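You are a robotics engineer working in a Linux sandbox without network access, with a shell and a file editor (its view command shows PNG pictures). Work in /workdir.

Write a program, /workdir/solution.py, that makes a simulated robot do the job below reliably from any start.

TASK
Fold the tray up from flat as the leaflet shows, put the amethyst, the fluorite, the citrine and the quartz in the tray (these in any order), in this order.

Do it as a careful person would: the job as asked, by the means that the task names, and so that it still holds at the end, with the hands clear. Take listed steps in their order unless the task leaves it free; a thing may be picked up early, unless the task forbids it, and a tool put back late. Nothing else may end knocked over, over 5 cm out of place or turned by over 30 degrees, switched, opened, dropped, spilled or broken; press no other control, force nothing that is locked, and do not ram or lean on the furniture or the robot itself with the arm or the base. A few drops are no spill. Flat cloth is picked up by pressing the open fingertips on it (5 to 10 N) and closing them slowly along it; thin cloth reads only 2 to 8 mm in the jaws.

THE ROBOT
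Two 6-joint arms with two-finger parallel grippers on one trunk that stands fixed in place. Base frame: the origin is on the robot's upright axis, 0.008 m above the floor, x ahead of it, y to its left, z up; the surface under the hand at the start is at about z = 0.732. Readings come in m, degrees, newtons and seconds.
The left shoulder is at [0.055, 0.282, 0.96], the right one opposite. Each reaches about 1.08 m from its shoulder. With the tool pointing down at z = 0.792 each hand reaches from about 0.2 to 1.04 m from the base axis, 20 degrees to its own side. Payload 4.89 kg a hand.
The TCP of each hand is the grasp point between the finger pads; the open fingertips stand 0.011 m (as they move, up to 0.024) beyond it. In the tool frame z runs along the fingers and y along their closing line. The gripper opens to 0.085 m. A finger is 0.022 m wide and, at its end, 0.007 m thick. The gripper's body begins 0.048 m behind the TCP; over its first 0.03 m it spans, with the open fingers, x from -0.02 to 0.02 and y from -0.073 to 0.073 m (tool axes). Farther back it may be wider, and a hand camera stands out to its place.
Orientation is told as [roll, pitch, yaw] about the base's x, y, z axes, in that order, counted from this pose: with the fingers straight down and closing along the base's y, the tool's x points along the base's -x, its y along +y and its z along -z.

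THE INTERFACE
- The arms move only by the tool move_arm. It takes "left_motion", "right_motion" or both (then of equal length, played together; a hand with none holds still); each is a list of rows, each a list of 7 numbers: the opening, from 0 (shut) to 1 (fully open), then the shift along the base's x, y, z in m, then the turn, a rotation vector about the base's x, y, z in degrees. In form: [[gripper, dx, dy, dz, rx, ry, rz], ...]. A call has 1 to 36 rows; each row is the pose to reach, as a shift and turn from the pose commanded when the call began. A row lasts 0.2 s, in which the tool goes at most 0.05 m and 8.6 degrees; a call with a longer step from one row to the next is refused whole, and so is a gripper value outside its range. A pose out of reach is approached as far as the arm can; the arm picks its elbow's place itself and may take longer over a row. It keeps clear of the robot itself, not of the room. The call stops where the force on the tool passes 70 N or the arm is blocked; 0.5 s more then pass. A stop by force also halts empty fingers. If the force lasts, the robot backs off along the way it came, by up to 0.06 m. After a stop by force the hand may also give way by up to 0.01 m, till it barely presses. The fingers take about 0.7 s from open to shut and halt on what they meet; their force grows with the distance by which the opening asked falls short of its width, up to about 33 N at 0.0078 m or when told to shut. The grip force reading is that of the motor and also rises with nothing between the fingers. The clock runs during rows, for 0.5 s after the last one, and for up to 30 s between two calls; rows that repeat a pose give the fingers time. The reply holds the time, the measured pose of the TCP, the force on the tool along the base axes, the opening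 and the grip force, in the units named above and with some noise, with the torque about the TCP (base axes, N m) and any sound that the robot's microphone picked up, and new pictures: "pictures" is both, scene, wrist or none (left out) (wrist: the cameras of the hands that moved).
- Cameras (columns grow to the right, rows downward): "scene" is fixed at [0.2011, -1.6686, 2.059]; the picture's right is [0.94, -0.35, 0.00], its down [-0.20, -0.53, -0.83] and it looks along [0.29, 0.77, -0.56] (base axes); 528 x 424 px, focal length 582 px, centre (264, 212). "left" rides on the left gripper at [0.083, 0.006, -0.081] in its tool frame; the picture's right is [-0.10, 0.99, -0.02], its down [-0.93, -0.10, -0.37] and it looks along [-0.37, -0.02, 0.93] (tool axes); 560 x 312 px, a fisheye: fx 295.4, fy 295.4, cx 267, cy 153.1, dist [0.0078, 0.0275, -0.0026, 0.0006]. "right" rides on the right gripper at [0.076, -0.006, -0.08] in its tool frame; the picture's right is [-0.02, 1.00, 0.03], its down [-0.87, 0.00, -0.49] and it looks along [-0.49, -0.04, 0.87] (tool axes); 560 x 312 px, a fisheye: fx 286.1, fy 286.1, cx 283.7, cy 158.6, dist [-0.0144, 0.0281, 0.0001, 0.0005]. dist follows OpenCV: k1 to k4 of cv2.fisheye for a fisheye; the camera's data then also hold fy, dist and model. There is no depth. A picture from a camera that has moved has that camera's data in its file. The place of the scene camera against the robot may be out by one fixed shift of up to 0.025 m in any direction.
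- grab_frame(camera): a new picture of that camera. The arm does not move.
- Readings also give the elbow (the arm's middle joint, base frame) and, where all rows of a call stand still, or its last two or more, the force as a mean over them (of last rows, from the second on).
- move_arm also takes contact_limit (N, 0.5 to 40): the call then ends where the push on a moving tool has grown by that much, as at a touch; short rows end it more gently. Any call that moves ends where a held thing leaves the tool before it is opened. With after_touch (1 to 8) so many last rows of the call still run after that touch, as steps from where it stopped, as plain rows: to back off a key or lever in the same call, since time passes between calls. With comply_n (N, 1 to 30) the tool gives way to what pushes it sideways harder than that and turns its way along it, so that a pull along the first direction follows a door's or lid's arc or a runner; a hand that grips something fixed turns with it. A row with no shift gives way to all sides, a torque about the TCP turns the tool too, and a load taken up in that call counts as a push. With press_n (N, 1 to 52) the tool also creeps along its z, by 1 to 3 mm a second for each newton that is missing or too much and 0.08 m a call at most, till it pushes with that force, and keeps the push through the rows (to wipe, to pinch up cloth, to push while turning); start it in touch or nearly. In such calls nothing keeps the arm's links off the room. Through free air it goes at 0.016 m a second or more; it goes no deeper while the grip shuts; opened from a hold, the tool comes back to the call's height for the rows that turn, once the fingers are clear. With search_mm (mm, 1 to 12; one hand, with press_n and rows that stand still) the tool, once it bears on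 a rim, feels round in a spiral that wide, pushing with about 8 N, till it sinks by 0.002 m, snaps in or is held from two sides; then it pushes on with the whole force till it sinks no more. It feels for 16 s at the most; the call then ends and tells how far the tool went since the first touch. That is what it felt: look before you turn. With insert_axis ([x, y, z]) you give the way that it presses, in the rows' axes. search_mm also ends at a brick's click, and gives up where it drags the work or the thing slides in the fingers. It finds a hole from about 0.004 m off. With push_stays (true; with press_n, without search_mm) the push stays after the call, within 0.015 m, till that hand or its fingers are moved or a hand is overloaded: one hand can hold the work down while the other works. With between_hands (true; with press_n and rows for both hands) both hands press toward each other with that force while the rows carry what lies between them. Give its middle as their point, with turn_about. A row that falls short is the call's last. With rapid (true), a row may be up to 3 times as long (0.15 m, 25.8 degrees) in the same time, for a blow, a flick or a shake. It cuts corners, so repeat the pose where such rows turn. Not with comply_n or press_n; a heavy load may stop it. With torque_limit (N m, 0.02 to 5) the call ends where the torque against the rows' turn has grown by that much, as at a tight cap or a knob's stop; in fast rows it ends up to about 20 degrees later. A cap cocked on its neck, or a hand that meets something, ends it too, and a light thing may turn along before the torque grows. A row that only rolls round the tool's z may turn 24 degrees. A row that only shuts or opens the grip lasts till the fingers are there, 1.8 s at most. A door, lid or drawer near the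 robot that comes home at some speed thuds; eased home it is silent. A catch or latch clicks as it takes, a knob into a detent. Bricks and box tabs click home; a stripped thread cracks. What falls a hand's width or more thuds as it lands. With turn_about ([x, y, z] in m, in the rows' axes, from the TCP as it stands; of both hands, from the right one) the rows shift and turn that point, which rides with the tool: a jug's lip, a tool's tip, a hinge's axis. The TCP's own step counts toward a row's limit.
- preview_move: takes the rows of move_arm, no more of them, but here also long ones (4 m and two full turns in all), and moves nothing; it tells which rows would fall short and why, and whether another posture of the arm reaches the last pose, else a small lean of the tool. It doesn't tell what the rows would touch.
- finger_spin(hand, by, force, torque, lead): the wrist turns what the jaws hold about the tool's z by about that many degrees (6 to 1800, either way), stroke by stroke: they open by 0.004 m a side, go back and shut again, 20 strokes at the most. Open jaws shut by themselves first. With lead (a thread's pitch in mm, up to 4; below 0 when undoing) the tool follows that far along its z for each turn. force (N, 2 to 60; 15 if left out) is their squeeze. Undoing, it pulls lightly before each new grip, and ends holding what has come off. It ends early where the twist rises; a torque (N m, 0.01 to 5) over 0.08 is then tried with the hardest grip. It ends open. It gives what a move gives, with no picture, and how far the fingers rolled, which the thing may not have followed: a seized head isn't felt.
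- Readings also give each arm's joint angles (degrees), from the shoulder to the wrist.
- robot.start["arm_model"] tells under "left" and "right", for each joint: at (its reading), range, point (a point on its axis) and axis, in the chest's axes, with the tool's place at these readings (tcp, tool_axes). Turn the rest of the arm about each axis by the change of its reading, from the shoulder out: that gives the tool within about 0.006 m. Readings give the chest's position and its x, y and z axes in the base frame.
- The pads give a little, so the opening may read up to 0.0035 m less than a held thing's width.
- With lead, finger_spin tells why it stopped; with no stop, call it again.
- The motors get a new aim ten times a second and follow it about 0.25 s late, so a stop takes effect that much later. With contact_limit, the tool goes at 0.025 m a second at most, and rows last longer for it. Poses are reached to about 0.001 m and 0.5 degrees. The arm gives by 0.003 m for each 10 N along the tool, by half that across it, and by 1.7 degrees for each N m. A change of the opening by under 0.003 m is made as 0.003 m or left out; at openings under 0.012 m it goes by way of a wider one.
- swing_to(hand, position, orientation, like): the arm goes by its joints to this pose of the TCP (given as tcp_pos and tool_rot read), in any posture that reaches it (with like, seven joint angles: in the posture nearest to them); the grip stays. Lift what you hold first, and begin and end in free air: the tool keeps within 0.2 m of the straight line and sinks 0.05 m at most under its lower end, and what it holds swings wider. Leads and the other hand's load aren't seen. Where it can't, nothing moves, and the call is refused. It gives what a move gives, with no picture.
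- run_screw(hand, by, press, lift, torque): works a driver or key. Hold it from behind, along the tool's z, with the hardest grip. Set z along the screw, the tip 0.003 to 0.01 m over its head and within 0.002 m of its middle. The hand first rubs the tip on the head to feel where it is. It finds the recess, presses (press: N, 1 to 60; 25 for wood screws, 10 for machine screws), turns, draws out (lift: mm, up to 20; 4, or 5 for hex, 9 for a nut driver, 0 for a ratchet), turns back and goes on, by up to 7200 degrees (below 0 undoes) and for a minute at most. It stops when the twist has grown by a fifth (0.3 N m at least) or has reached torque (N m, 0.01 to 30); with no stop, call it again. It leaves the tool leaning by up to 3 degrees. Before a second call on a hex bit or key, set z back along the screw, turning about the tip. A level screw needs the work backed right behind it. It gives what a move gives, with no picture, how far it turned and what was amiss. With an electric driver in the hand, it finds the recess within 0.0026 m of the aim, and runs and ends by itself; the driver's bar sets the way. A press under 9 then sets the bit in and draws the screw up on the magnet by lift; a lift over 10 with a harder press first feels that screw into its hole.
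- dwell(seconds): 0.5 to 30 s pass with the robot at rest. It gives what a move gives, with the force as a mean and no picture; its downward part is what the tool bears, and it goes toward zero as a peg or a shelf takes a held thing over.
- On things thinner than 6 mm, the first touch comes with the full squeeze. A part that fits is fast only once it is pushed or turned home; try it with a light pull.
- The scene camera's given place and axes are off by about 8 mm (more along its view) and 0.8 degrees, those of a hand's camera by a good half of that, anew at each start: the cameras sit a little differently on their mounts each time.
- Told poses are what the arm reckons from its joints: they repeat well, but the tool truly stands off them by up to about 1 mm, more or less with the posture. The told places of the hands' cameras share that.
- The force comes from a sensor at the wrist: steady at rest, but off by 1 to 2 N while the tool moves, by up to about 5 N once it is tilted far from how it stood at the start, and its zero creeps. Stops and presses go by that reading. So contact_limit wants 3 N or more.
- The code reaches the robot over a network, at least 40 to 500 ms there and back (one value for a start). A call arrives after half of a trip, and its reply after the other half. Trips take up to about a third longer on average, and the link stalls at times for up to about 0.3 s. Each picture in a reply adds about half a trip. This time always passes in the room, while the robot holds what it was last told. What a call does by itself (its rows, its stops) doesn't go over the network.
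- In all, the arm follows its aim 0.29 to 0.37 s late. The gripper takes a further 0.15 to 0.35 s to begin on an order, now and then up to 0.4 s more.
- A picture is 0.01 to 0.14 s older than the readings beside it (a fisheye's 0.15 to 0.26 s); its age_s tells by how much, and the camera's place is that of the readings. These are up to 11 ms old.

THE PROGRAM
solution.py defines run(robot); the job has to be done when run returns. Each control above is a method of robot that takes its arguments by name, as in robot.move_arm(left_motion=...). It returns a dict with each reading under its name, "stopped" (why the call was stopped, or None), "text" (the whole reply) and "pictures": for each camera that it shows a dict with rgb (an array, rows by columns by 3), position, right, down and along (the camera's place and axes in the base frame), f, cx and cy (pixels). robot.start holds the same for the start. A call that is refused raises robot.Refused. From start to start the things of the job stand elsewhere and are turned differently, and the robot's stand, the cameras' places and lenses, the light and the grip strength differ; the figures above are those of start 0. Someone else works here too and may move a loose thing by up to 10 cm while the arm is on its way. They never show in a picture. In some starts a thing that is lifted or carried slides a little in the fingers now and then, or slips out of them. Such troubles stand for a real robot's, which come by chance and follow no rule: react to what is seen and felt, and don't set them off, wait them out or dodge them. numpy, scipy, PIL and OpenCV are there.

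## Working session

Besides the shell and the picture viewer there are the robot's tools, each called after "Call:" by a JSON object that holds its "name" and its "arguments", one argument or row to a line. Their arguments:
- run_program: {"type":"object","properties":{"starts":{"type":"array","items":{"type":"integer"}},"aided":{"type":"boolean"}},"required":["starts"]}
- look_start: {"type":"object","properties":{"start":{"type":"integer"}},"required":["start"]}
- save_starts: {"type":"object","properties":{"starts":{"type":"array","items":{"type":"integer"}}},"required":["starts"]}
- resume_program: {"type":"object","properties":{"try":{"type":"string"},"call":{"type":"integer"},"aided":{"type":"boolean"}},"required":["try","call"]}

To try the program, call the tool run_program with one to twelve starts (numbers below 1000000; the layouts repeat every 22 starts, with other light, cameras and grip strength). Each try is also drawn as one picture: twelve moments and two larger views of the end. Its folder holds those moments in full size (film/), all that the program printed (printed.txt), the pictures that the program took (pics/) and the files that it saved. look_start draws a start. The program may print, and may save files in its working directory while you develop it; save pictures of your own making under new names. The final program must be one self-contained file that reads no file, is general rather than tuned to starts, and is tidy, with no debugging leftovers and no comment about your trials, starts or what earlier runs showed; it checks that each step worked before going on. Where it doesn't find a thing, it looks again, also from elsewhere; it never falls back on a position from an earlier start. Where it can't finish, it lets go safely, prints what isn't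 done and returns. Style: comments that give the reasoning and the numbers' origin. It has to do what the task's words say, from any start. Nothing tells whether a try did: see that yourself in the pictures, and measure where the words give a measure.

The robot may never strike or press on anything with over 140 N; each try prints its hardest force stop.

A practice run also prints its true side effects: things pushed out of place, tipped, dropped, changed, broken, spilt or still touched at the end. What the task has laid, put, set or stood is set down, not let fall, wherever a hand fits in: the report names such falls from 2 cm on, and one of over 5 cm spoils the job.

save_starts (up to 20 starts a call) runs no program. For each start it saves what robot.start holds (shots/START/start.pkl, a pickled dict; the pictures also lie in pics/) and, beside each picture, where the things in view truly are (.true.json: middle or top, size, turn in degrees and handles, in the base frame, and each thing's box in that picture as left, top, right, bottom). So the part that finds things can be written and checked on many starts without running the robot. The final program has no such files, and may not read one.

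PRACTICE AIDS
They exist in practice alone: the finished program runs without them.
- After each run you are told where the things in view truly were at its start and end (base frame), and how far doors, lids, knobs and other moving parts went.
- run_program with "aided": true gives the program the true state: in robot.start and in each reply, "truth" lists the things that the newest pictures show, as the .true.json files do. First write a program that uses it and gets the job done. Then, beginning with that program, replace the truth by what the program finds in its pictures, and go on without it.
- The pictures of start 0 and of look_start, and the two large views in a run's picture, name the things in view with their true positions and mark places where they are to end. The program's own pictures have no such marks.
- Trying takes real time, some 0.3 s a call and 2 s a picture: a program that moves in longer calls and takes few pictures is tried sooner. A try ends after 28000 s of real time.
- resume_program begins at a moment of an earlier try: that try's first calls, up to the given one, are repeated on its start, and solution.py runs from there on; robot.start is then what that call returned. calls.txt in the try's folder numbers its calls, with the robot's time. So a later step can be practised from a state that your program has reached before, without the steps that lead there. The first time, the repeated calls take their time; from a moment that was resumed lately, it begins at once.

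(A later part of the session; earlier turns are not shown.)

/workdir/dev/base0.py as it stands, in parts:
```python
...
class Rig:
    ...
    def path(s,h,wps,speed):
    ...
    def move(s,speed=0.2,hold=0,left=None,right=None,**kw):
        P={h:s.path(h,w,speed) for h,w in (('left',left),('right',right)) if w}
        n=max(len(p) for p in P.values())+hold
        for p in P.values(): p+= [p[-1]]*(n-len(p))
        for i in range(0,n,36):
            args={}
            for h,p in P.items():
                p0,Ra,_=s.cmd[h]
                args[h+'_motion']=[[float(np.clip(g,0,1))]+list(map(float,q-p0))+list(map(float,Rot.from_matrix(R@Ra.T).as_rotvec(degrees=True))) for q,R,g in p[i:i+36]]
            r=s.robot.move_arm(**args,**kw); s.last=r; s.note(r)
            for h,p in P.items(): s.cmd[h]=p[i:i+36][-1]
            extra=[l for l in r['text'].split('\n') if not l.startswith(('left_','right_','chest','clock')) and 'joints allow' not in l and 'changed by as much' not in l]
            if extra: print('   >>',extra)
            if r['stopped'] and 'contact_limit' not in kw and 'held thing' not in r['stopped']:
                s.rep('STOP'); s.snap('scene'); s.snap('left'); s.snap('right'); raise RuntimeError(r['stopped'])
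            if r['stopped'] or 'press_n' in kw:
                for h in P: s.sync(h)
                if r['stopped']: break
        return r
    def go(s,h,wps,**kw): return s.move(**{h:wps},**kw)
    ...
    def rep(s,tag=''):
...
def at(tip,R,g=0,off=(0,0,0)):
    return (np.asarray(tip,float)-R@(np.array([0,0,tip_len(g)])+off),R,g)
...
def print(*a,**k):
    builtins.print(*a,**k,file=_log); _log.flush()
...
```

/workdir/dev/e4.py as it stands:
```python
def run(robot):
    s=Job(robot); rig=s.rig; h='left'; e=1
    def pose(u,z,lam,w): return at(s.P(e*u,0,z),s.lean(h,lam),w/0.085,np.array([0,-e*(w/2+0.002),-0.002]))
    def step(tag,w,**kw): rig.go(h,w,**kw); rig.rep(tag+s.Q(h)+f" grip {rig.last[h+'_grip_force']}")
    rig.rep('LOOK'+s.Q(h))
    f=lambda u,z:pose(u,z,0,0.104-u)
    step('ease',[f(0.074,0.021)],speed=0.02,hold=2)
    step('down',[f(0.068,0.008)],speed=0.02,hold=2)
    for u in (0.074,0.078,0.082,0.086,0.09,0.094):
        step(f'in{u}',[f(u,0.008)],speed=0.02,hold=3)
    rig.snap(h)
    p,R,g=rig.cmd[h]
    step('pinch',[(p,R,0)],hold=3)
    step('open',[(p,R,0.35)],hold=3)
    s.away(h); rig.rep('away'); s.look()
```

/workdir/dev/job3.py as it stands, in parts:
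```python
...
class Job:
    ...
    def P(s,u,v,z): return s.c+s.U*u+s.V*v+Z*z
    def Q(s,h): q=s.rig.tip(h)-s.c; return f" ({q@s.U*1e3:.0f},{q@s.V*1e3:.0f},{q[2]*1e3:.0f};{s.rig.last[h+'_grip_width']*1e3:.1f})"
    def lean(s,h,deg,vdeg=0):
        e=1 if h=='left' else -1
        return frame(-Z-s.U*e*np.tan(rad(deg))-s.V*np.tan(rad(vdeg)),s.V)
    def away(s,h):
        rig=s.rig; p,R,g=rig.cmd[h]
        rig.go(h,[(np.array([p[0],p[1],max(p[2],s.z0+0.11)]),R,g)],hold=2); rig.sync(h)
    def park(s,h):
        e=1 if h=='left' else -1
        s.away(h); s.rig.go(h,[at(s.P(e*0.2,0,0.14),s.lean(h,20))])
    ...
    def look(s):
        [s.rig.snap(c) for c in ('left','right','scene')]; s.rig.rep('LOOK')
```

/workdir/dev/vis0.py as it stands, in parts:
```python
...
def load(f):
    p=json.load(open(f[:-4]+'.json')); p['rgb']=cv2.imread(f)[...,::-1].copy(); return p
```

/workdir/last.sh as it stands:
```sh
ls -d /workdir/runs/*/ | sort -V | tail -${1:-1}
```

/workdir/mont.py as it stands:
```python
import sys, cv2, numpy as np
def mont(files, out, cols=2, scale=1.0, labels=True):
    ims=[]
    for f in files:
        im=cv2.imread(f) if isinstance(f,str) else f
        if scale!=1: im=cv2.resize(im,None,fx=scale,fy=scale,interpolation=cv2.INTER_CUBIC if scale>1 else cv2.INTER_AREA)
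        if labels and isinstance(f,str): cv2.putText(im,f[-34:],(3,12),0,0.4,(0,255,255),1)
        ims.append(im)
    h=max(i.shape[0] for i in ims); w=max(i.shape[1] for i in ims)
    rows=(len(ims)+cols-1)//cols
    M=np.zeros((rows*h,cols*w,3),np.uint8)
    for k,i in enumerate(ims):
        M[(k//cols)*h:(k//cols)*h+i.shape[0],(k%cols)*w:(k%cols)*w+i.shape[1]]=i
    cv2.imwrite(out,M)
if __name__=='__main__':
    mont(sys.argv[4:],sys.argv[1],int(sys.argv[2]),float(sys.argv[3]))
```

```bash
cd /workdir && cat $(./last.sh)/log.txt
```

```text
LOOK (92,-0,24;27.2) #0 L1,-2,3 R-3,-2,24 | bw=86 fw=86 lbe=90 lfe=90 liw=45 low=90 lwt=98 rbe=86 rfe=85 row=37 tray=(640, 37, -93, 0)
ease (91,0,19;30.4) grip 0.4 #1 L1,-2,3 R-2,-2,24 | liw=48
down (89,0,5;36.0) grip 0.5 #2 L0,-2,1 R-3,-2,24 | 
in0.074 (91,0,4;31.2) grip 1.6 #3 L0,-4,-2 R-3,-1,24 | liw=56 low=88
in0.078 (93,1,3;27.2) grip 2.3 #4 L-0,-6,-3 R-3,-2,24 | liw=61
in0.082 (94,1,4;24.8) grip 5.8 #5 L-1,-8,-0 R-3,-0,24 | liw=70 lwt=91
in0.086 (96,1,4;20.0) grip 4.6 #6 L-1,-6,-0 R-3,-0,24 | liw=88 lwt=80 tray=(640, 38, -93, 0)
   >> ['stopped in row 4 (left hand): the held thing left the tool; the commanded pose is now the measured one']
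STOP #7 L1,-3,0 R-3,-0,24 | liw=101 lwt=72
```

```bash
cd /workdir && python3 - <<'E'
s=open('dev/base0.py').read()
s=s.replace("if r['stopped'] and 'contact_limit' not in kw:","if r['stopped'] and 'contact_limit' not in kw and 'held thing' not in r['stopped']:")
open('dev/base0.py','w').write(s)
E
cat dev/base0.py dev/job3.py dev/e4.py > solution.py
```

```text
(no output)
```

Call:
{"name": "resume_program", "arguments": {
  "try": "014_start3",
  "call": 94,
  "aided": true
}}

```text
start 3: the program ran to its end; ended at 265 s after 15 calls; force stops 0; side effects: mn tray is still touched; picture: runs/016_start3/film.png
truly, at the start (base frame, m): tray middle [0.781, 0.079, 0.747], turned -96.0 degrees; amethyst middle [0.774, 0.43, 0.768], turned 24.0 degrees; tray inside top [0.785, 0.079, 0.748], turned -96.0 degrees; fluorite middle [0.867, 0.351, 0.767], turned -156.0 degrees; citrine middle [0.859, -0.192, 0.768], turned 62.0 degrees; quartz middle [0.699, -0.346, 0.766], turned -129.0 degrees; tray left front ear middle [0.703, 0.218, 0.747], turned to 0.0 degrees (shut 90.0, open 0.0); tray left inner wall middle [0.8, 0.26, 0.747], turned to 0.0 degrees (shut 90.0, open 0.0); tray right front ear middle [0.676, -0.041, 0.747], turned to 0.0 degrees (shut 90.0, open 0.0); tray left wall top middle [0.797, 0.233, 0.747], turned to 0.0 degrees (shut 90.0, open 0.0); tray left outer wall middle [0.794, 0.206, 0.747], turned to 0.0 degrees (shut 90.0, open 0.0); tray right inner wall middle [0.762, -0.102, 0.747], turned to 0.0 degrees (shut 90.0, open 0.0); tray right wall top middle [0.765, -0.075, 0.747], turned to 0.0 degrees (shut 90.0, open 0.0); tray right outer wall middle [0.768, -0.048, 0.747], turned to 0.0 degrees (shut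 90.0, open 0.0); mounted finch middle [0.769, 0.64, 0.822], turned 106.0 degrees; tray front wall middle [0.689, 0.089, 0.747], turned to 0.0 degrees (shut 90.0, open 0.0)
truly, at the end (base frame, m): tray middle [0.64, 0.038, 0.747], turned -93.0 degrees; amethyst middle [0.774, 0.43, 0.768], turned 24.0 degrees; tray inside top [0.644, 0.038, 0.748], turned -93.0 degrees; fluorite middle [0.867, 0.351, 0.767], turned -156.0 degrees; citrine middle [0.859, -0.192, 0.768], turned 62.0 degrees; quartz middle [0.699, -0.346, 0.766], turned -129.0 degrees; tray left wall top middle [0.645, 0.138, 0.796], turned to 77.3 degrees (shut 90.0, open 0.0); tray front wall middle [0.57, 0.041, 0.771], turned to 86.1 degrees (shut 90.0, open 0.0); tray back wall middle [0.711, 0.035, 0.771], turned to 86.2 degrees (shut 90.0, open 0.0); tray left inner wall middle [0.645, 0.134, 0.773], turned to 101.6 degrees (shut 90.0, open 0.0); tray left outer wall middle [0.645, 0.141, 0.771], turned to 89.5 degrees (shut 90.0, open 0.0); tray left back ear middle [0.685, 0.136, 0.772], turned to 89.6 degrees (shut 90.0, open 0.0); tray left front ear middle [0.605, 0.14, 0.772], turned to 89.6 degrees (shut 90.0, open 0.0); tray right back ear middle [0.676, -0.066, 0.772], turned to 86.4 degrees (shut 90.0, open 0.0); tray right front ear middle [0.595, -0.063, 0.772], turned to 84.9 degrees (shut 90.0, open 0.0); tray right outer wall middle [0.635, -0.085, 0.762], turned to 36.9 degrees (shut 90.0, open 0.0)
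truly, parts that move: tray left front ear turns from 90 (shut) to 0 (open) degrees: 0 at the start, 0 to 89.6 on the way, 89.6 at the end; tray left inner wall turns from 90 (shut) to 0 (open) degrees: 0 at the start, 0 to 109.3 on the way, 101.6 at the end; tray right front ear turns from 90 (shut) to 0 (open) degrees: 0 at the start, 0 to 84.9 on the way, 84.9 at the end; tray left wall top turns from 90 (shut) to 0 (open) degrees: 0 at the start, 0 to 98.3 on the way, 77.3 at the end; tray left outer wall turns from 90 (shut) to 0 (open) degrees: 0 at the start, 0 to 89.9 on the way, 89.5 at the end; tray right inner wall turns from 90 (shut) to 0 (open) degrees: 0 at the start, 0 to 0 on the way, 0 at the end; tray right wall top turns from 90 (shut) to 0 (open) degrees: 0 at the start, 0 to 1.3 on the way, 1.3 at the end; tray right outer wall turns from 90 (shut) to 0 (open) degrees: 0 at the start, 0 to 36.9 on the way, 36.9 at the end
```

```bash
cd /workdir && cat $(./last.sh)/log.txt; ls $(./last.sh)/pics
```

```text
LOOK (92,-0,24;27.2) #0 L1,-2,3 R-3,-2,24 | bw=86 fw=86 lfe=90 liw=45 low=90 lwt=98 rbe=86 rfe=85 row=37 rwt=1 tray=(640, 37, -93, 0)
ease (91,0,19;30.4) grip 0.8 #1 L1,-2,3 R-2,-2,24 | liw=48
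down (88,0,5;36.0) grip 1.0 #2 L0,-2,1 R-3,-2,24 | 
in0.074 (91,1,3;30.8) grip 2.1 #3 L0,-4,-2 R-3,-2,24 | liw=56 low=88
in0.078 (92,1,3;27.2) grip 2.7 #4 L-0,-6,-3 R-3,-2,24 | liw=61
in0.082 (93,1,4;24.0) grip 5.2 #5 L1,-9,-0 R-3,0,24 | liw=71 lwt=90
in0.086 (96,1,4;20.0) grip 4.5 #6 L-1,-7,-0 R-3,0,24 | liw=88 lwt=79 tray=(640, 38, -93, 0)
in0.09 (98,1,4;15.6) grip 4.8 #7 L-1,-7,0 R-3,1,24 | liw=100 lwt=73
in0.094 (100,0,5;11.6) grip 4.3 #8 L-2,-8,-1 R-3,1,24 | liw=107 low=90 lwt=70
pinch (101,1,5;9.2) grip 20.4 #10 L-0,-5,0 R-3,1,24 | liw=109
open (101,1,6;29.2) grip 0.0 #11 L-0,-1,0 R-3,0,24 | liw=102 lwt=77
away #12 L-0,-0,-1 R-2,1,23 | 
LOOK #15 L-0,-0,-1 R-2,1,23 | bw=86 fw=86 lbe=90 lfe=90 liw=102 low=90 lwt=77 rbe=86 rfe=85 row=37 tray=(640, 38, -93, 0)
123_left.json
123_left.png
133_left.json
133_left.png
137_left.json
137_left.png
138_right.json
138_right.png
139_scene.json
139_scene.png
```

```bash
cd /workdir && python3 mont.py tmp/m.png 2 1.6 runs/016_start3/pics/133_left.png runs/016_start3/pics/137_left.png runs/016_start3/pics/138_right.png runs/016_start3/pics/139_scene.png; tail -20 runs/016_start3/calls.txt
cat > dev/e4.py <<'E'
def run(robot):
    s=Job(robot); rig=s.rig; h='left'; e=1
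    def step(tag,w,**kw): rig.go(h,w,**kw); rig.rep(tag+s.Q(h)+f" grip {rig.last[h+'_grip_force']}")
    rig.rep('LOOK'+s.Q(h)); print(robot.start['text']); print([k for k in robot.start])
    R=s.lean(h,0)
    step('above',[at(s.P(0.0995,0,0.08),R,0),at(s.P(0.0995,0,0.057),R,0)],hold=3)
    for N in (5,10,20,30,45):
        step(f'press{N}',[rig.cmd[h]],hold=7,press_n=N,push_stays=True)
    print(rig.last['text'])
    s.away(h); rig.rep('away'); s.park('right')
    rig.go(h,[at(s.P(0.0,0,0.06),s.lean(h,-25),1)],hold=2)
    s.look()
E
cat dev/base0.py dev/job3.py dev/e4.py > solution.py
```

```text
90 236.4 s move_arm
91 236.7 s grab_frame
92 238.3 s move_arm
93 239.8 s move_arm
94 240.1 s grab_frame
95 242.0 s move_arm
96 244.2 s move_arm
97 245.9 s move_arm
98 247.7 s move_arm
99 249.4 s move_arm
100 251.9 s move_arm
101 254.3 s move_arm
102 256.1 s move_arm
103 256.3 s grab_frame
104 258.6 s move_arm
105 261.7 s move_arm
106 263.5 s move_arm
107 263.7 s grab_frame
108 264.1 s grab_frame
109 264.4 s grab_frame
```

View /workdir/tmp/m.png

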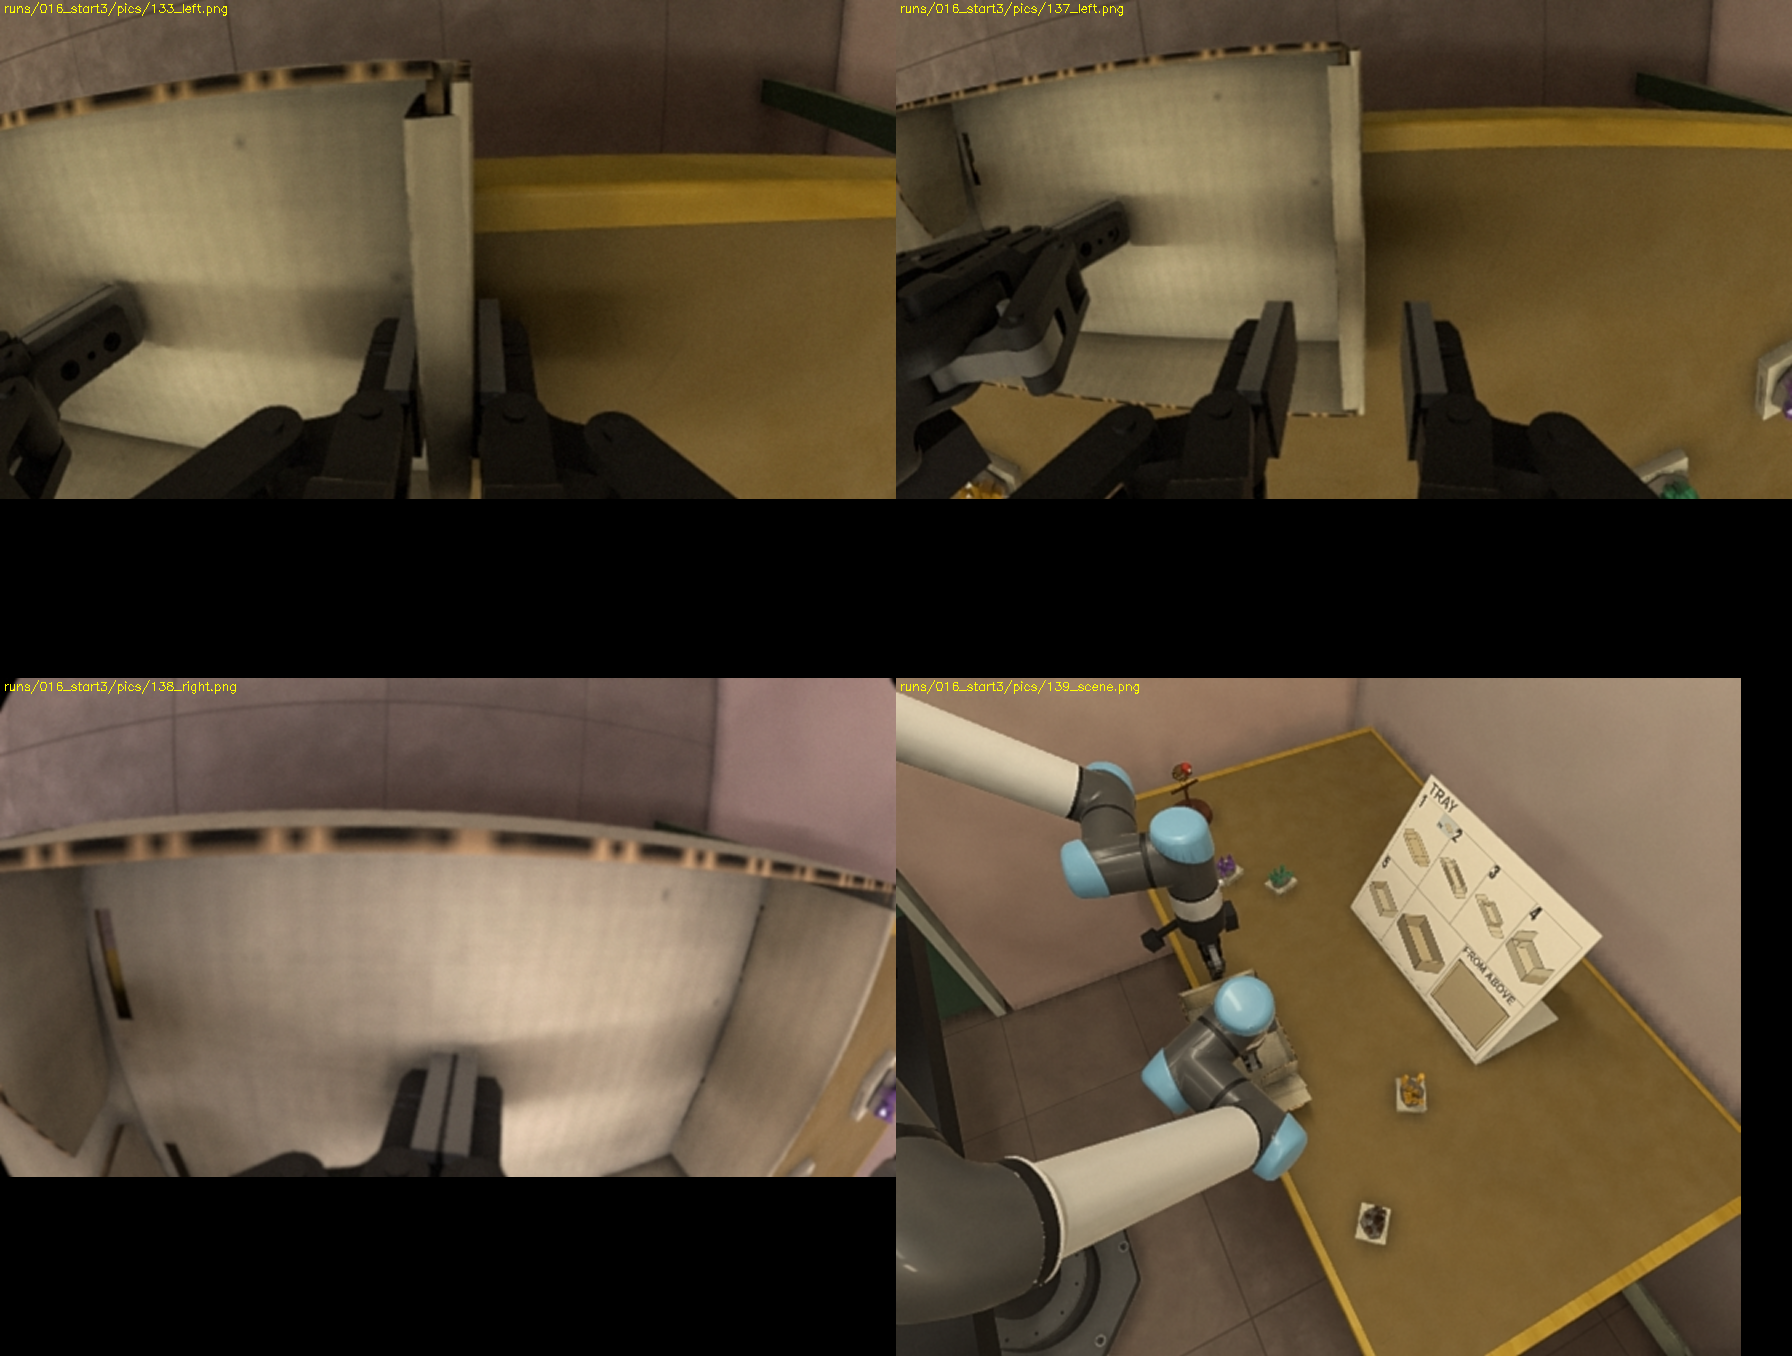

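Call:
{"name": "resume_program", "arguments": {
  "try": "016_start3",
  "call": 109,
  "aided": true
}}

```text
start 3: the program ran to its end; ended at 288 s after 13 calls; force stops 0; side effects: mn tray hangs over the edge; picture: runs/017_start3/film.png
truly, at the start (base frame, m): tray middle [0.781, 0.079, 0.747], turned -96.0 degrees; amethyst middle [0.774, 0.43, 0.768], turned 24.0 degrees; tray inside top [0.785, 0.079, 0.748], turned -96.0 degrees; fluorite middle [0.867, 0.351, 0.767], turned -156.0 degrees; citrine middle [0.859, -0.192, 0.768], turned 62.0 degrees; quartz middle [0.699, -0.346, 0.766], turned -129.0 degrees; tray left front ear middle [0.703, 0.218, 0.747], turned to 0.0 degrees (shut 90.0, open 0.0); tray left inner wall middle [0.8, 0.26, 0.747], turned to 0.0 degrees (shut 90.0, open 0.0); tray right front ear middle [0.676, -0.041, 0.747], turned to 0.0 degrees (shut 90.0, open 0.0); tray left wall top middle [0.797, 0.233, 0.747], turned to 0.0 degrees (shut 90.0, open 0.0); tray left outer wall middle [0.794, 0.206, 0.747], turned to 0.0 degrees (shut 90.0, open 0.0); tray right inner wall middle [0.762, -0.102, 0.747], turned to 0.0 degrees (shut 90.0, open 0.0); tray right wall top middle [0.765, -0.075, 0.747], turned to 0.0 degrees (shut 90.0, open 0.0); tray right outer wall middle [0.768, -0.048, 0.747], turned to 0.0 degrees (shut 90.0, open 0.0); mounted finch middle [0.769, 0.64, 0.822], turned 106.0 degrees; tray front wall middle [0.689, 0.089, 0.747], turned to 0.0 degrees (shut 90.0, open 0.0)
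truly, at the end (base frame, m): tray middle [0.639, 0.036, 0.747], turned -93.0 degrees; amethyst middle [0.774, 0.43, 0.768], turned 24.0 degrees; tray inside top [0.643, 0.036, 0.748], turned -93.0 degrees; fluorite middle [0.867, 0.351, 0.767], turned -156.0 degrees; citrine middle [0.859, -0.192, 0.768], turned 62.0 degrees; quartz middle [0.699, -0.346, 0.766], turned -129.0 degrees; tray back wall middle [0.709, 0.033, 0.771], turned to 87.9 degrees (shut 90.0, open 0.0); tray front wall middle [0.569, 0.04, 0.771], turned to 87.9 degrees (shut 90.0, open 0.0); tray left wall top middle [0.644, 0.137, 0.795], turned to 93.5 degrees (shut 90.0, open 0.0); tray left inner wall middle [0.644, 0.133, 0.771], turned to 85.6 degrees (shut 90.0, open 0.0); tray right back ear middle [0.674, -0.067, 0.771], turned to 86.4 degrees (shut 90.0, open 0.0); tray left outer wall middle [0.644, 0.14, 0.771], turned to 89.4 degrees (shut 90.0, open 0.0); tray right front ear middle [0.595, -0.064, 0.771], turned to 84.9 degrees (shut 90.0, open 0.0); tray left front ear middle [0.605, 0.138, 0.771], turned to 89.6 degrees (shut 90.0, open 0.0); tray right inner wall middle [0.631, -0.129, 0.795], turned to 1.3 degrees (shut 90.0, open 0.0); tray right outer wall middle [0.633, -0.086, 0.762], turned to 36.9 degrees (shut 90.0, open 0.0)
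truly, parts that move: tray left front ear turns from 90 (shut) to 0 (open) degrees: 0 at the start, 0 to 89.6 on the way, 89.6 at the end; tray left inner wall turns from 90 (shut) to 0 (open) degrees: 0 at the start, 0 to 109.3 on the way, 85.6 at the end; tray right front ear turns from 90 (shut) to 0 (open) degrees: 0 at the start, 0 to 84.9 on the way, 84.9 at the end; tray left wall top turns from 90 (shut) to 0 (open) degrees: 0 at the start, 0 to 98.3 on the way, 93.5 at the end; tray left outer wall turns from 90 (shut) to 0 (open) degrees: 0 at the start, 0 to 89.9 on the way, 89.4 at the end; tray right inner wall turns from 90 (shut) to 0 (open) degrees: 0 at the start, 0 to 1.3 on the way, 1.3 at the end; tray right wall top turns from 90 (shut) to 0 (open) degrees: 0 at the start, 0 to 1.3 on the way, 1.3 at the end; tray right outer wall turns from 90 (shut) to 0 (open) degrees: 0 at the start, 0 to 36.9 on the way, 36.9 at the end
```

```bash
cd /workdir && cat $(./last.sh)/log.txt; ls $(./last.sh)/pics
```

```text
LOOK (101,0,85;29.2) #0 L-0,-0,-0 R-3,1,24 | bw=86 fw=86 lfe=90 liw=102 low=90 lwt=77 rbe=86 rfe=85 row=37 rwt=1 tray=(640, 38, -93, 0)
taken
['stopped', 'text', 'clock', 'left_tcp_pos', 'left_tool_rot', 'left_contact_force', 'left_moment', 'left_grip_width', 'left_grip_force', 'left_joint angles', 'left_elbow', 'right_tcp_pos', 'right_tool_rot', 'right_contact_force', 'right_still pressing with', 'right_moment', 'right_grip_width', 'right_grip_force', 'right_joint angles', 'right_elbow', 'chest position', 'chest axes', 'taken', 'truth', 'pictures', 'arm_model']
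above (100,0,57;0.0) grip 15.2 #1 L-0,-1,0 R-3,1,24 | 
   >> ['heard: click, click']
press5 (99,-0,51;0.0) grip 15.4 #2 L0,0,4 R-2,1,26 | bw=88 fw=88 liw=98 lwt=80
press10 (99,-0,51;0.0) grip 10.8 #3 L-2,-1,9 R-2,1,25 | 
press20 (99,0,50;0.0) grip 11.3 #4 L-5,-1,20 R-2,1,25 | liw=91 lwt=88
press30 (99,-0,50;0.0) grip 10.8 #5 L-7,0,29 R-1,1,24 | liw=86 lwt=95
press45 (99,-0,50;0.0) grip 11.2 #6 L-11,1,44 R-0,1,25 | 
clock: 279.2
left_tcp_pos: [0.6454, 0.1365, 0.8193]
left_tool_rot: [-0.1, -0.1, -2.8]
left_contact_force: [-11.1, 1.2, 44.2]
left_mean force: [-11.05, 1.12, 42.96]
left_still pressing with: 45
left_moment: [0.15, 0.31, 0.01]
left_grip_width: 0.0
left_grip_force: 11.2
left_joint angles: [13.9, 34.0, 0.0, 96.1, 130.1, 89.9, 11.1]
left_elbow: [0.289, 0.356, 1.312]
right_tcp_pos: [0.639, 0.0186, 0.7707]
right_tool_rot: [20.6, -0.4, -2.1]
right_contact_force: [-0.3, 1.4, 25.3]
right_mean force: [0.09, 1.36, 23.79]
right_still pressing with: 25
right_moment: [0.22, -0.14, -0.05]
right_grip_width: 0.0
right_grip_force: 15.1
right_joint angles: [20.1, 43.8, 0.0, 92.9, 145.1, 71.1, 23.5]
right_elbow: [0.334, -0.3121, 1.2669]
left joints allow a turn about the tool's z of: [180.0, -160.0]
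chest position: [-0.0015, -0.0002, 0.9602]
chest axes: [[1.0, 0.0, 0.0017], [0.0, 1.0, 0.0001], [-0.0017, -0.0001, 1.0]]
away #7 L0,-0,-0 R-3,0,26 | 
LOOK #13 L-1,1,-1 R-1,-1,1 | bw=88 fw=88 lfe=90 liw=86 low=89 lwt=94 rbe=86 rfe=85 riw=1 row=37 tray=(639, 36, -93, 0)
140_scene.json
140_scene.png
152_left.json
152_left.png
153_right.json
153_right.png
154_scene.json
154_scene.png
```

Call:
{"name": "save_starts", "arguments": {
  "starts": [100,101,102,103,104,105,106,107,108,109,110,111,112,113,114,115,116,117,118,119]
}}

```text
shots/100: start.pkl, pics/000_scene.true.json, pics/000_right.true.json, pics/000_left.true.json
shots/101: start.pkl, pics/000_scene.true.json, pics/000_right.true.json, pics/000_left.true.json
shots/102: start.pkl, pics/000_scene.true.json, pics/000_right.true.json, pics/000_left.true.json
shots/103: start.pkl, pics/000_scene.true.json, pics/000_right.true.json, pics/000_left.true.json
shots/104: start.pkl, pics/000_scene.true.json, pics/000_right.true.json, pics/000_left.true.json
shots/105: start.pkl, pics/000_scene.true.json, pics/000_right.true.json, pics/000_left.true.json
shots/106: start.pkl, pics/000_scene.true.json, pics/000_right.true.json, pics/000_left.true.json
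shots/107: start.pkl, pics/000_scene.true.json, pics/000_right.true.json, pics/000_left.true.json
shots/108: start.pkl, pics/000_scene.true.json, pics/000_right.true.json, pics/000_left.true.json
shots/109: start.pkl, pics/000_scene.true.json, pics/000_right.true.json, pics/000_left.true.json
shots/110: start.pkl, pics/000_scene.true.json, pics/000_right.true.json, pics/000_left.true.json
shots/111: start.pkl, pics/000_scene.true.json, pics/000_right.true.json, pics/000_left.true.json
shots/112: start.pkl, pics/000_scene.true.json, pics/000_right.true.json, pics/000_left.true.json
shots/113: start.pkl, pics/000_scene.true.json, pics/000_right.true.json, pics/000_left.true.json
shots/114: start.pkl, pics/000_scene.true.json, pics/000_right.true.json, pics/000_left.true.json
shots/115: start.pkl, pics/000_scene.true.json, pics/000_right.true.json, pics/000_left.true.json
shots/116: start.pkl, pics/000_scene.true.json, pics/000_right.true.json, pics/000_left.true.json
shots/117: start.pkl, pics/000_scene.true.json, pics/000_right.true.json, pics/000_left.true.json
shots/118: start.pkl, pics/000_scene.true.json, pics/000_right.true.json, pics/000_left.true.json
shots/119: start.pkl, pics/000_scene.true.json, pics/000_right.true.json, pics/000_left.true.json
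```

Call:
{"name": "save_starts", "arguments": {
  "starts": [120,121,122,123,124,125,126,127,128,129,130,131,132,133,134,135,136,137,138,139]
}}

```text
shots/120: start.pkl, pics/000_scene.true.json, pics/000_right.true.json, pics/000_left.true.json
shots/121: start.pkl, pics/000_scene.true.json, pics/000_right.true.json, pics/000_left.true.json
shots/122: start.pkl, pics/000_scene.true.json, pics/000_right.true.json, pics/000_left.true.json
shots/123: start.pkl, pics/000_scene.true.json, pics/000_right.true.json, pics/000_left.true.json
shots/124: start.pkl, pics/000_scene.true.json, pics/000_right.true.json, pics/000_left.true.json
shots/125: start.pkl, pics/000_scene.true.json, pics/000_right.true.json, pics/000_left.true.json
shots/126: start.pkl, pics/000_scene.true.json, pics/000_right.true.json, pics/000_left.true.json
shots/127: start.pkl, pics/000_scene.true.json, pics/000_right.true.json, pics/000_left.true.json
shots/128: start.pkl, pics/000_scene.true.json, pics/000_right.true.json, pics/000_left.true.json
shots/129: start.pkl, pics/000_scene.true.json, pics/000_right.true.json, pics/000_left.true.json
shots/130: start.pkl, pics/000_scene.true.json, pics/000_right.true.json, pics/000_left.true.json
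shots/131: start.pkl, pics/000_scene.true.json, pics/000_right.true.json, pics/000_left.true.json
shots/132: start.pkl, pics/000_scene.true.json, pics/000_right.true.json, pics/000_left.true.json
shots/133: start.pkl, pics/000_scene.true.json, pics/000_right.true.json, pics/000_left.true.json
shots/134: start.pkl, pics/000_scene.true.json, pics/000_right.true.json, pics/000_left.true.json
shots/135: start.pkl, pics/000_scene.true.json, pics/000_right.true.json, pics/000_left.true.json
shots/136: start.pkl, pics/000_scene.true.json, pics/000_right.true.json, pics/000_left.true.json
shots/137: start.pkl, pics/000_scene.true.json, pics/000_right.true.json, pics/000_left.true.json
shots/138: start.pkl, pics/000_scene.true.json, pics/000_right.true.json, pics/000_left.true.json
shots/139: start.pkl, pics/000_scene.true.json, pics/000_right.true.json, pics/000_left.true.json
```

```bash
cd /workdir && cat dev/vis0.py && cat > dev/lay.py <<'E'
import json,glob,os,sys,pickle
def truth(s):
    T={}
    for c in ('scene','left','right'):
        t=json.load(open(f'shots/{s}/pics/000_{c}.true.json'))
        t=t['things'] if isinstance(t,dict) else t
        for x in t: T[x['name']]=x
    return T
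if __name__=='__main__':
  S=sorted((int(os.path.basename(d)) for d in glob.glob('shots/*')),key=lambda s:(s%22,s))
  for s in S:
    T=truth(s); t=T['tray']
    f=lambda x:f"{x['centre'][0]*100:.0f},{x['centre'][1]*100:.0f}"
    o=[f"{n[:9]}({f(x)} h{x['size'][2]*100:.0f} w{max(x['size'][:2])*100:.0f})" for n,x in T.items() if not n.startswith('tray') and n not in('amethyst','fluorite','citrine','quartz') and 'centre' in x]
    print(s,f(t),t['yaw'],t['size'][:2],'|',' '.join(f(T[n]) if n in T else '?' for n in('amethyst','fluorite','citrine','quartz')),'|',' '.join(o))
E
python3 dev/lay.py
```

```text
import numpy as np, cv2, json, pickle
def project(pic,P):
    d=np.asarray(P,float)-pic['position']
    x,y,z=d@np.array(pic['right']),d@np.array(pic['down']),d@np.array(pic['along'])
    if pic.get('model')=='fisheye':
        r=np.hypot(x,y)+1e-12; t=np.arctan2(r,z); k=pic['dist']; t2=t*t
        s=t*(1+t2*(k[0]+t2*(k[1]+t2*(k[2]+t2*k[3]))))/r
    else: s=1/np.maximum(z,1e-6)
    return np.stack([pic['cx']+pic['f']*x*s,pic['cy']+pic.get('fy',pic['f'])*y*s],-1)
def top(pic,z,res=0.003,x=(1.35,0.45),y=(0.8,-0.8)):
    X,Y=np.meshgrid(np.arange(x[0],x[1],-res),np.arange(y[0],y[1],-res),indexing='ij')
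    uv=project(pic,np.stack([X,Y,0*X+z],-1)).astype(np.float32)
    return cv2.remap(np.ascontiguousarray(pic['rgb'][...,::-1]),uv[...,0],uv[...,1],cv2.INTER_LINEAR)
def truth(s):
    T={}
    for c in ['scene','left','right']:
        for t in json.load(open(f'/workdir/shots/{s}/pics/000_{c}.true.json'))['things']: T[t['name']]=t
    return T
def load(f):
    p=json.load(open(f[:-4]+'.json')); p['rgb']=cv2.imread(f)[...,::-1].copy(); return p
0 84,4 -106.0 [0.206, 0.138] | 100,38 70,19 82,-31 72,-27 | 
110 84,4 -106.0 [0.206, 0.138] | 100,38 70,19 82,-31 72,-27 | mounted f(92,-51 h15 w10)
132 84,4 -106.0 [0.206, 0.138] | 100,38 70,19 82,-31 72,-27 | 
1 77,25 138.0 [0.206, 0.138] | 74,57 96,45 73,-3 83,-1 | plaster t(67,73 h10 w8)
111 77,25 138.0 [0.206, 0.138] | 74,57 96,45 73,-3 83,-1 | plaster t(67,73 h10 w8)
133 77,25 138.0 [0.206, 0.138] | 74,57 96,45 73,-3 83,-1 | plaster t(67,73 h10 w8)
2 85,-6 109.0 [0.206, 0.138] | 92,29 98,8 74,-29 73,-40 | specimen (82,-55 h14 w7)
112 85,-6 109.0 [0.206, 0.138] | 92,29 98,8 74,-29 73,-40 | specimen (82,-55 h14 w7)
134 85,-6 109.0 [0.206, 0.138] | 92,29 98,8 74,-29 73,-40 | specimen (82,-55 h14 w7)
3 78,8 -96.0 [0.206, 0.138] | 77,43 87,35 86,-19 70,-35 | mounted f(77,64 h15 w10)
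113 78,8 -96.0 [0.206, 0.138] | 77,43 87,35 86,-19 70,-35 | 
135 78,8 -96.0 [0.206, 0.138] | 77,43 87,35 86,-19 70,-35 | 
4 79,-9 81.0 [0.206, 0.138] | 101,22 83,25 71,-41 98,-12 | 
114 79,-9 81.0 [0.206, 0.138] | 101,22 83,25 71,-41 98,-12 | 
136 79,-9 81.0 [0.206, 0.138] | 101,22 83,25 71,-41 98,-12 | 
5 79,10 72.0 [0.206, 0.138] | 72,37 100,42 77,-19 72,-32 | book(91,63 h21 w15) mounted j(95,-43 h21 w16)
115 79,10 72.0 [0.206, 0.138] | 72,37 100,42 77,-19 72,-32 | mounted j(95,-43 h21 w16)
137 79,10 72.0 [0.206, 0.138] | 72,37 100,42 77,-19 72,-32 | mounted j(95,-43 h21 w16)
6 79,8 -60.0 [0.206, 0.138] | 94,32 68,39 82,-27 66,-12 | specimen (64,-39 h14 w7)
116 79,8 -60.0 [0.206, 0.138] | 94,32 68,39 82,-27 66,-12 | specimen (64,-39 h14 w7)
138 79,8 -60.0 [0.206, 0.138] | 94,32 68,39 82,-27 66,-12 | specimen (64,-39 h14 w7)
7 75,4 -129.0 [0.206, 0.138] | 91,24 90,33 82,-34 68,-20 | mounted f(76,-48 h15 w10)
117 75,4 -129.0 [0.206, 0.138] | 91,24 90,33 82,-34 68,-20 | 
139 75,4 -129.0 [0.206, 0.138] | 91,24 90,33 82,-34 68,-20 | mounted f(76,-48 h15 w10)
8 82,18 -131.0 [0.206, 0.138] | 77,46 105,43 88,-22 94,-10 | 
118 82,18 -131.0 [0.206, 0.138] | 77,46 105,43 88,-22 94,-10 | 
9 78,-8 -52.0 [0.206, 0.138] | 81,36 83,23 98,-43 96,-33 | 
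119 78,-8 -52.0 [0.206, 0.138] | 81,36 83,23 98,-43 96,-33 | 
10 84,10 -124.0 [0.206, 0.138] | 78,31 89,43 78,-39 94,-16 | 
120 84,10 -124.0 [0.206, 0.138] | 78,31 89,43 78,-39 94,-16 | 
11 88,-22 -82.0 [0.206, 0.138] | 76,37 71,25 65,-32 79,-46 | 
121 88,-22 -82.0 [0.206, 0.138] | 76,37 71,25 65,-32 79,-46 | 
12 79,-11 43.0 [0.206, 0.138] | 81,16 74,30 64,-33 75,-33 | mounted f(73,48 h15 w10)
100 79,-11 43.0 [0.206, 0.138] | 81,16 74,29 64,-33 75,-33 | mounted f(73,48 h15 w10)
122 79,-11 43.0 [0.206, 0.138] | 81,16 74,29 64,-33 75,-33 | 
13 70,-9 179.0 [0.206, 0.138] | 67,14 69,31 70,-35 95,-41 | 
101 70,-9 179.0 [0.206, 0.138] | 67,14 69,31 70,-35 95,-41 | 
123 70,-9 179.0 [0.206, 0.138] | 67,14 69,31 70,-35 95,-41 | 
14 75,-6 33.0 [0.206, 0.138] | 80,24 72,16 82,-32 72,-34 | 
102 75,-6 33.0 [0.206, 0.138] | 80,24 72,16 82,-32 72,-34 | 
124 75,-6 33.0 [0.206, 0.138] | 80,24 72,16 82,-32 72,-34 | specimen (103,-38 h14 w7)
15 68,-7 -106.0 [0.206, 0.138] | 83,24 78,35 78,-32 100,-30 | 
103 68,-7 -106.0 [0.206, 0.138] | 83,24 78,35 78,-32 100,-30 | 
125 68,-7 -106.0 [0.206, 0.138] | 83,24 78,35 78,-32 100,-30 | 
16 76,-2 -137.0 [0.206, 0.138] | 84,39 95,32 72,-28 87,-35 | 
104 76,-2 -137.0 [0.206, 0.138] | 84,39 95,32 72,-28 87,-35 | 
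126 76,-2 -137.0 [0.206, 0.138] | 84,39 95,32 72,-28 87,-35 | 
17 82,-24 -73.0 [0.206, 0.138] | 89,30 84,14 60,-39 74,-53 | 
105 82,-24 -73.0 [0.206, 0.138] | 89,30 84,14 60,-39 74,-53 | 
127 82,-24 -73.0 [0.206, 0.138] | 89,30 84,14 60,-39 74,-53 | 
18 85,2 62.0 [0.206, 0.138] | 83,33 88,25 77,-38 90,-27 | hide past(87,-52 h10 w8)
106 85,2 62.0 [0.206, 0.138] | 83,33 88,25 77,-38 90,-27 | hide past(87,-52 h10 w8)
128 85,2 62.0 [0.206, 0.138] | 83,33 88,25 77,-38 90,-27 | hide past(87,-52 h10 w8)
19 87,4 -99.0 [0.206, 0.138] | 84,31 71,21 78,-27 88,-38 | 
107 87,4 -99.0 [0.206, 0.138] | 84,31 71,21 78,-27 88,-38 | 
129 87,4 -99.0 [0.206, 0.138] | 84,31 71,21 77,-27 88,-38 | 
20 72,-4 -112.0 [0.206, 0.138] | 86,22 65,19 92,-25 93,-10 | bark perc(93,-47 h22 w10)
108 72,-4 -112.0 [0.206, 0.138] | 86,22 65,19 92,-25 93,-10 | 
130 72,-4 -112.0 [0.206, 0.138] | 86,22 65,19 92,-25 93,-10 | 
21 84,1 73.0 [0.206, 0.138] | 74,38 90,38 67,-13 90,-42 | 
109 84,1 73.0 [0.206, 0.138] | 74,38 90,38 67,-13 90,-42 | 
131 84,1 73.0 [0.206, 0.138] | 74,38 90,38 67,-13 90,-42 | 
```

```bash
cd /workdir && python3 mont.py tmp/m.png 5 0.68 $(for s in $(seq 100 139); do if [ $((s%2)) = 0 ]; then echo shots/$s/pics/000_left.png; else echo shots/$s/pics/000_right.png; fi; done)
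```

```text
(no output)
```

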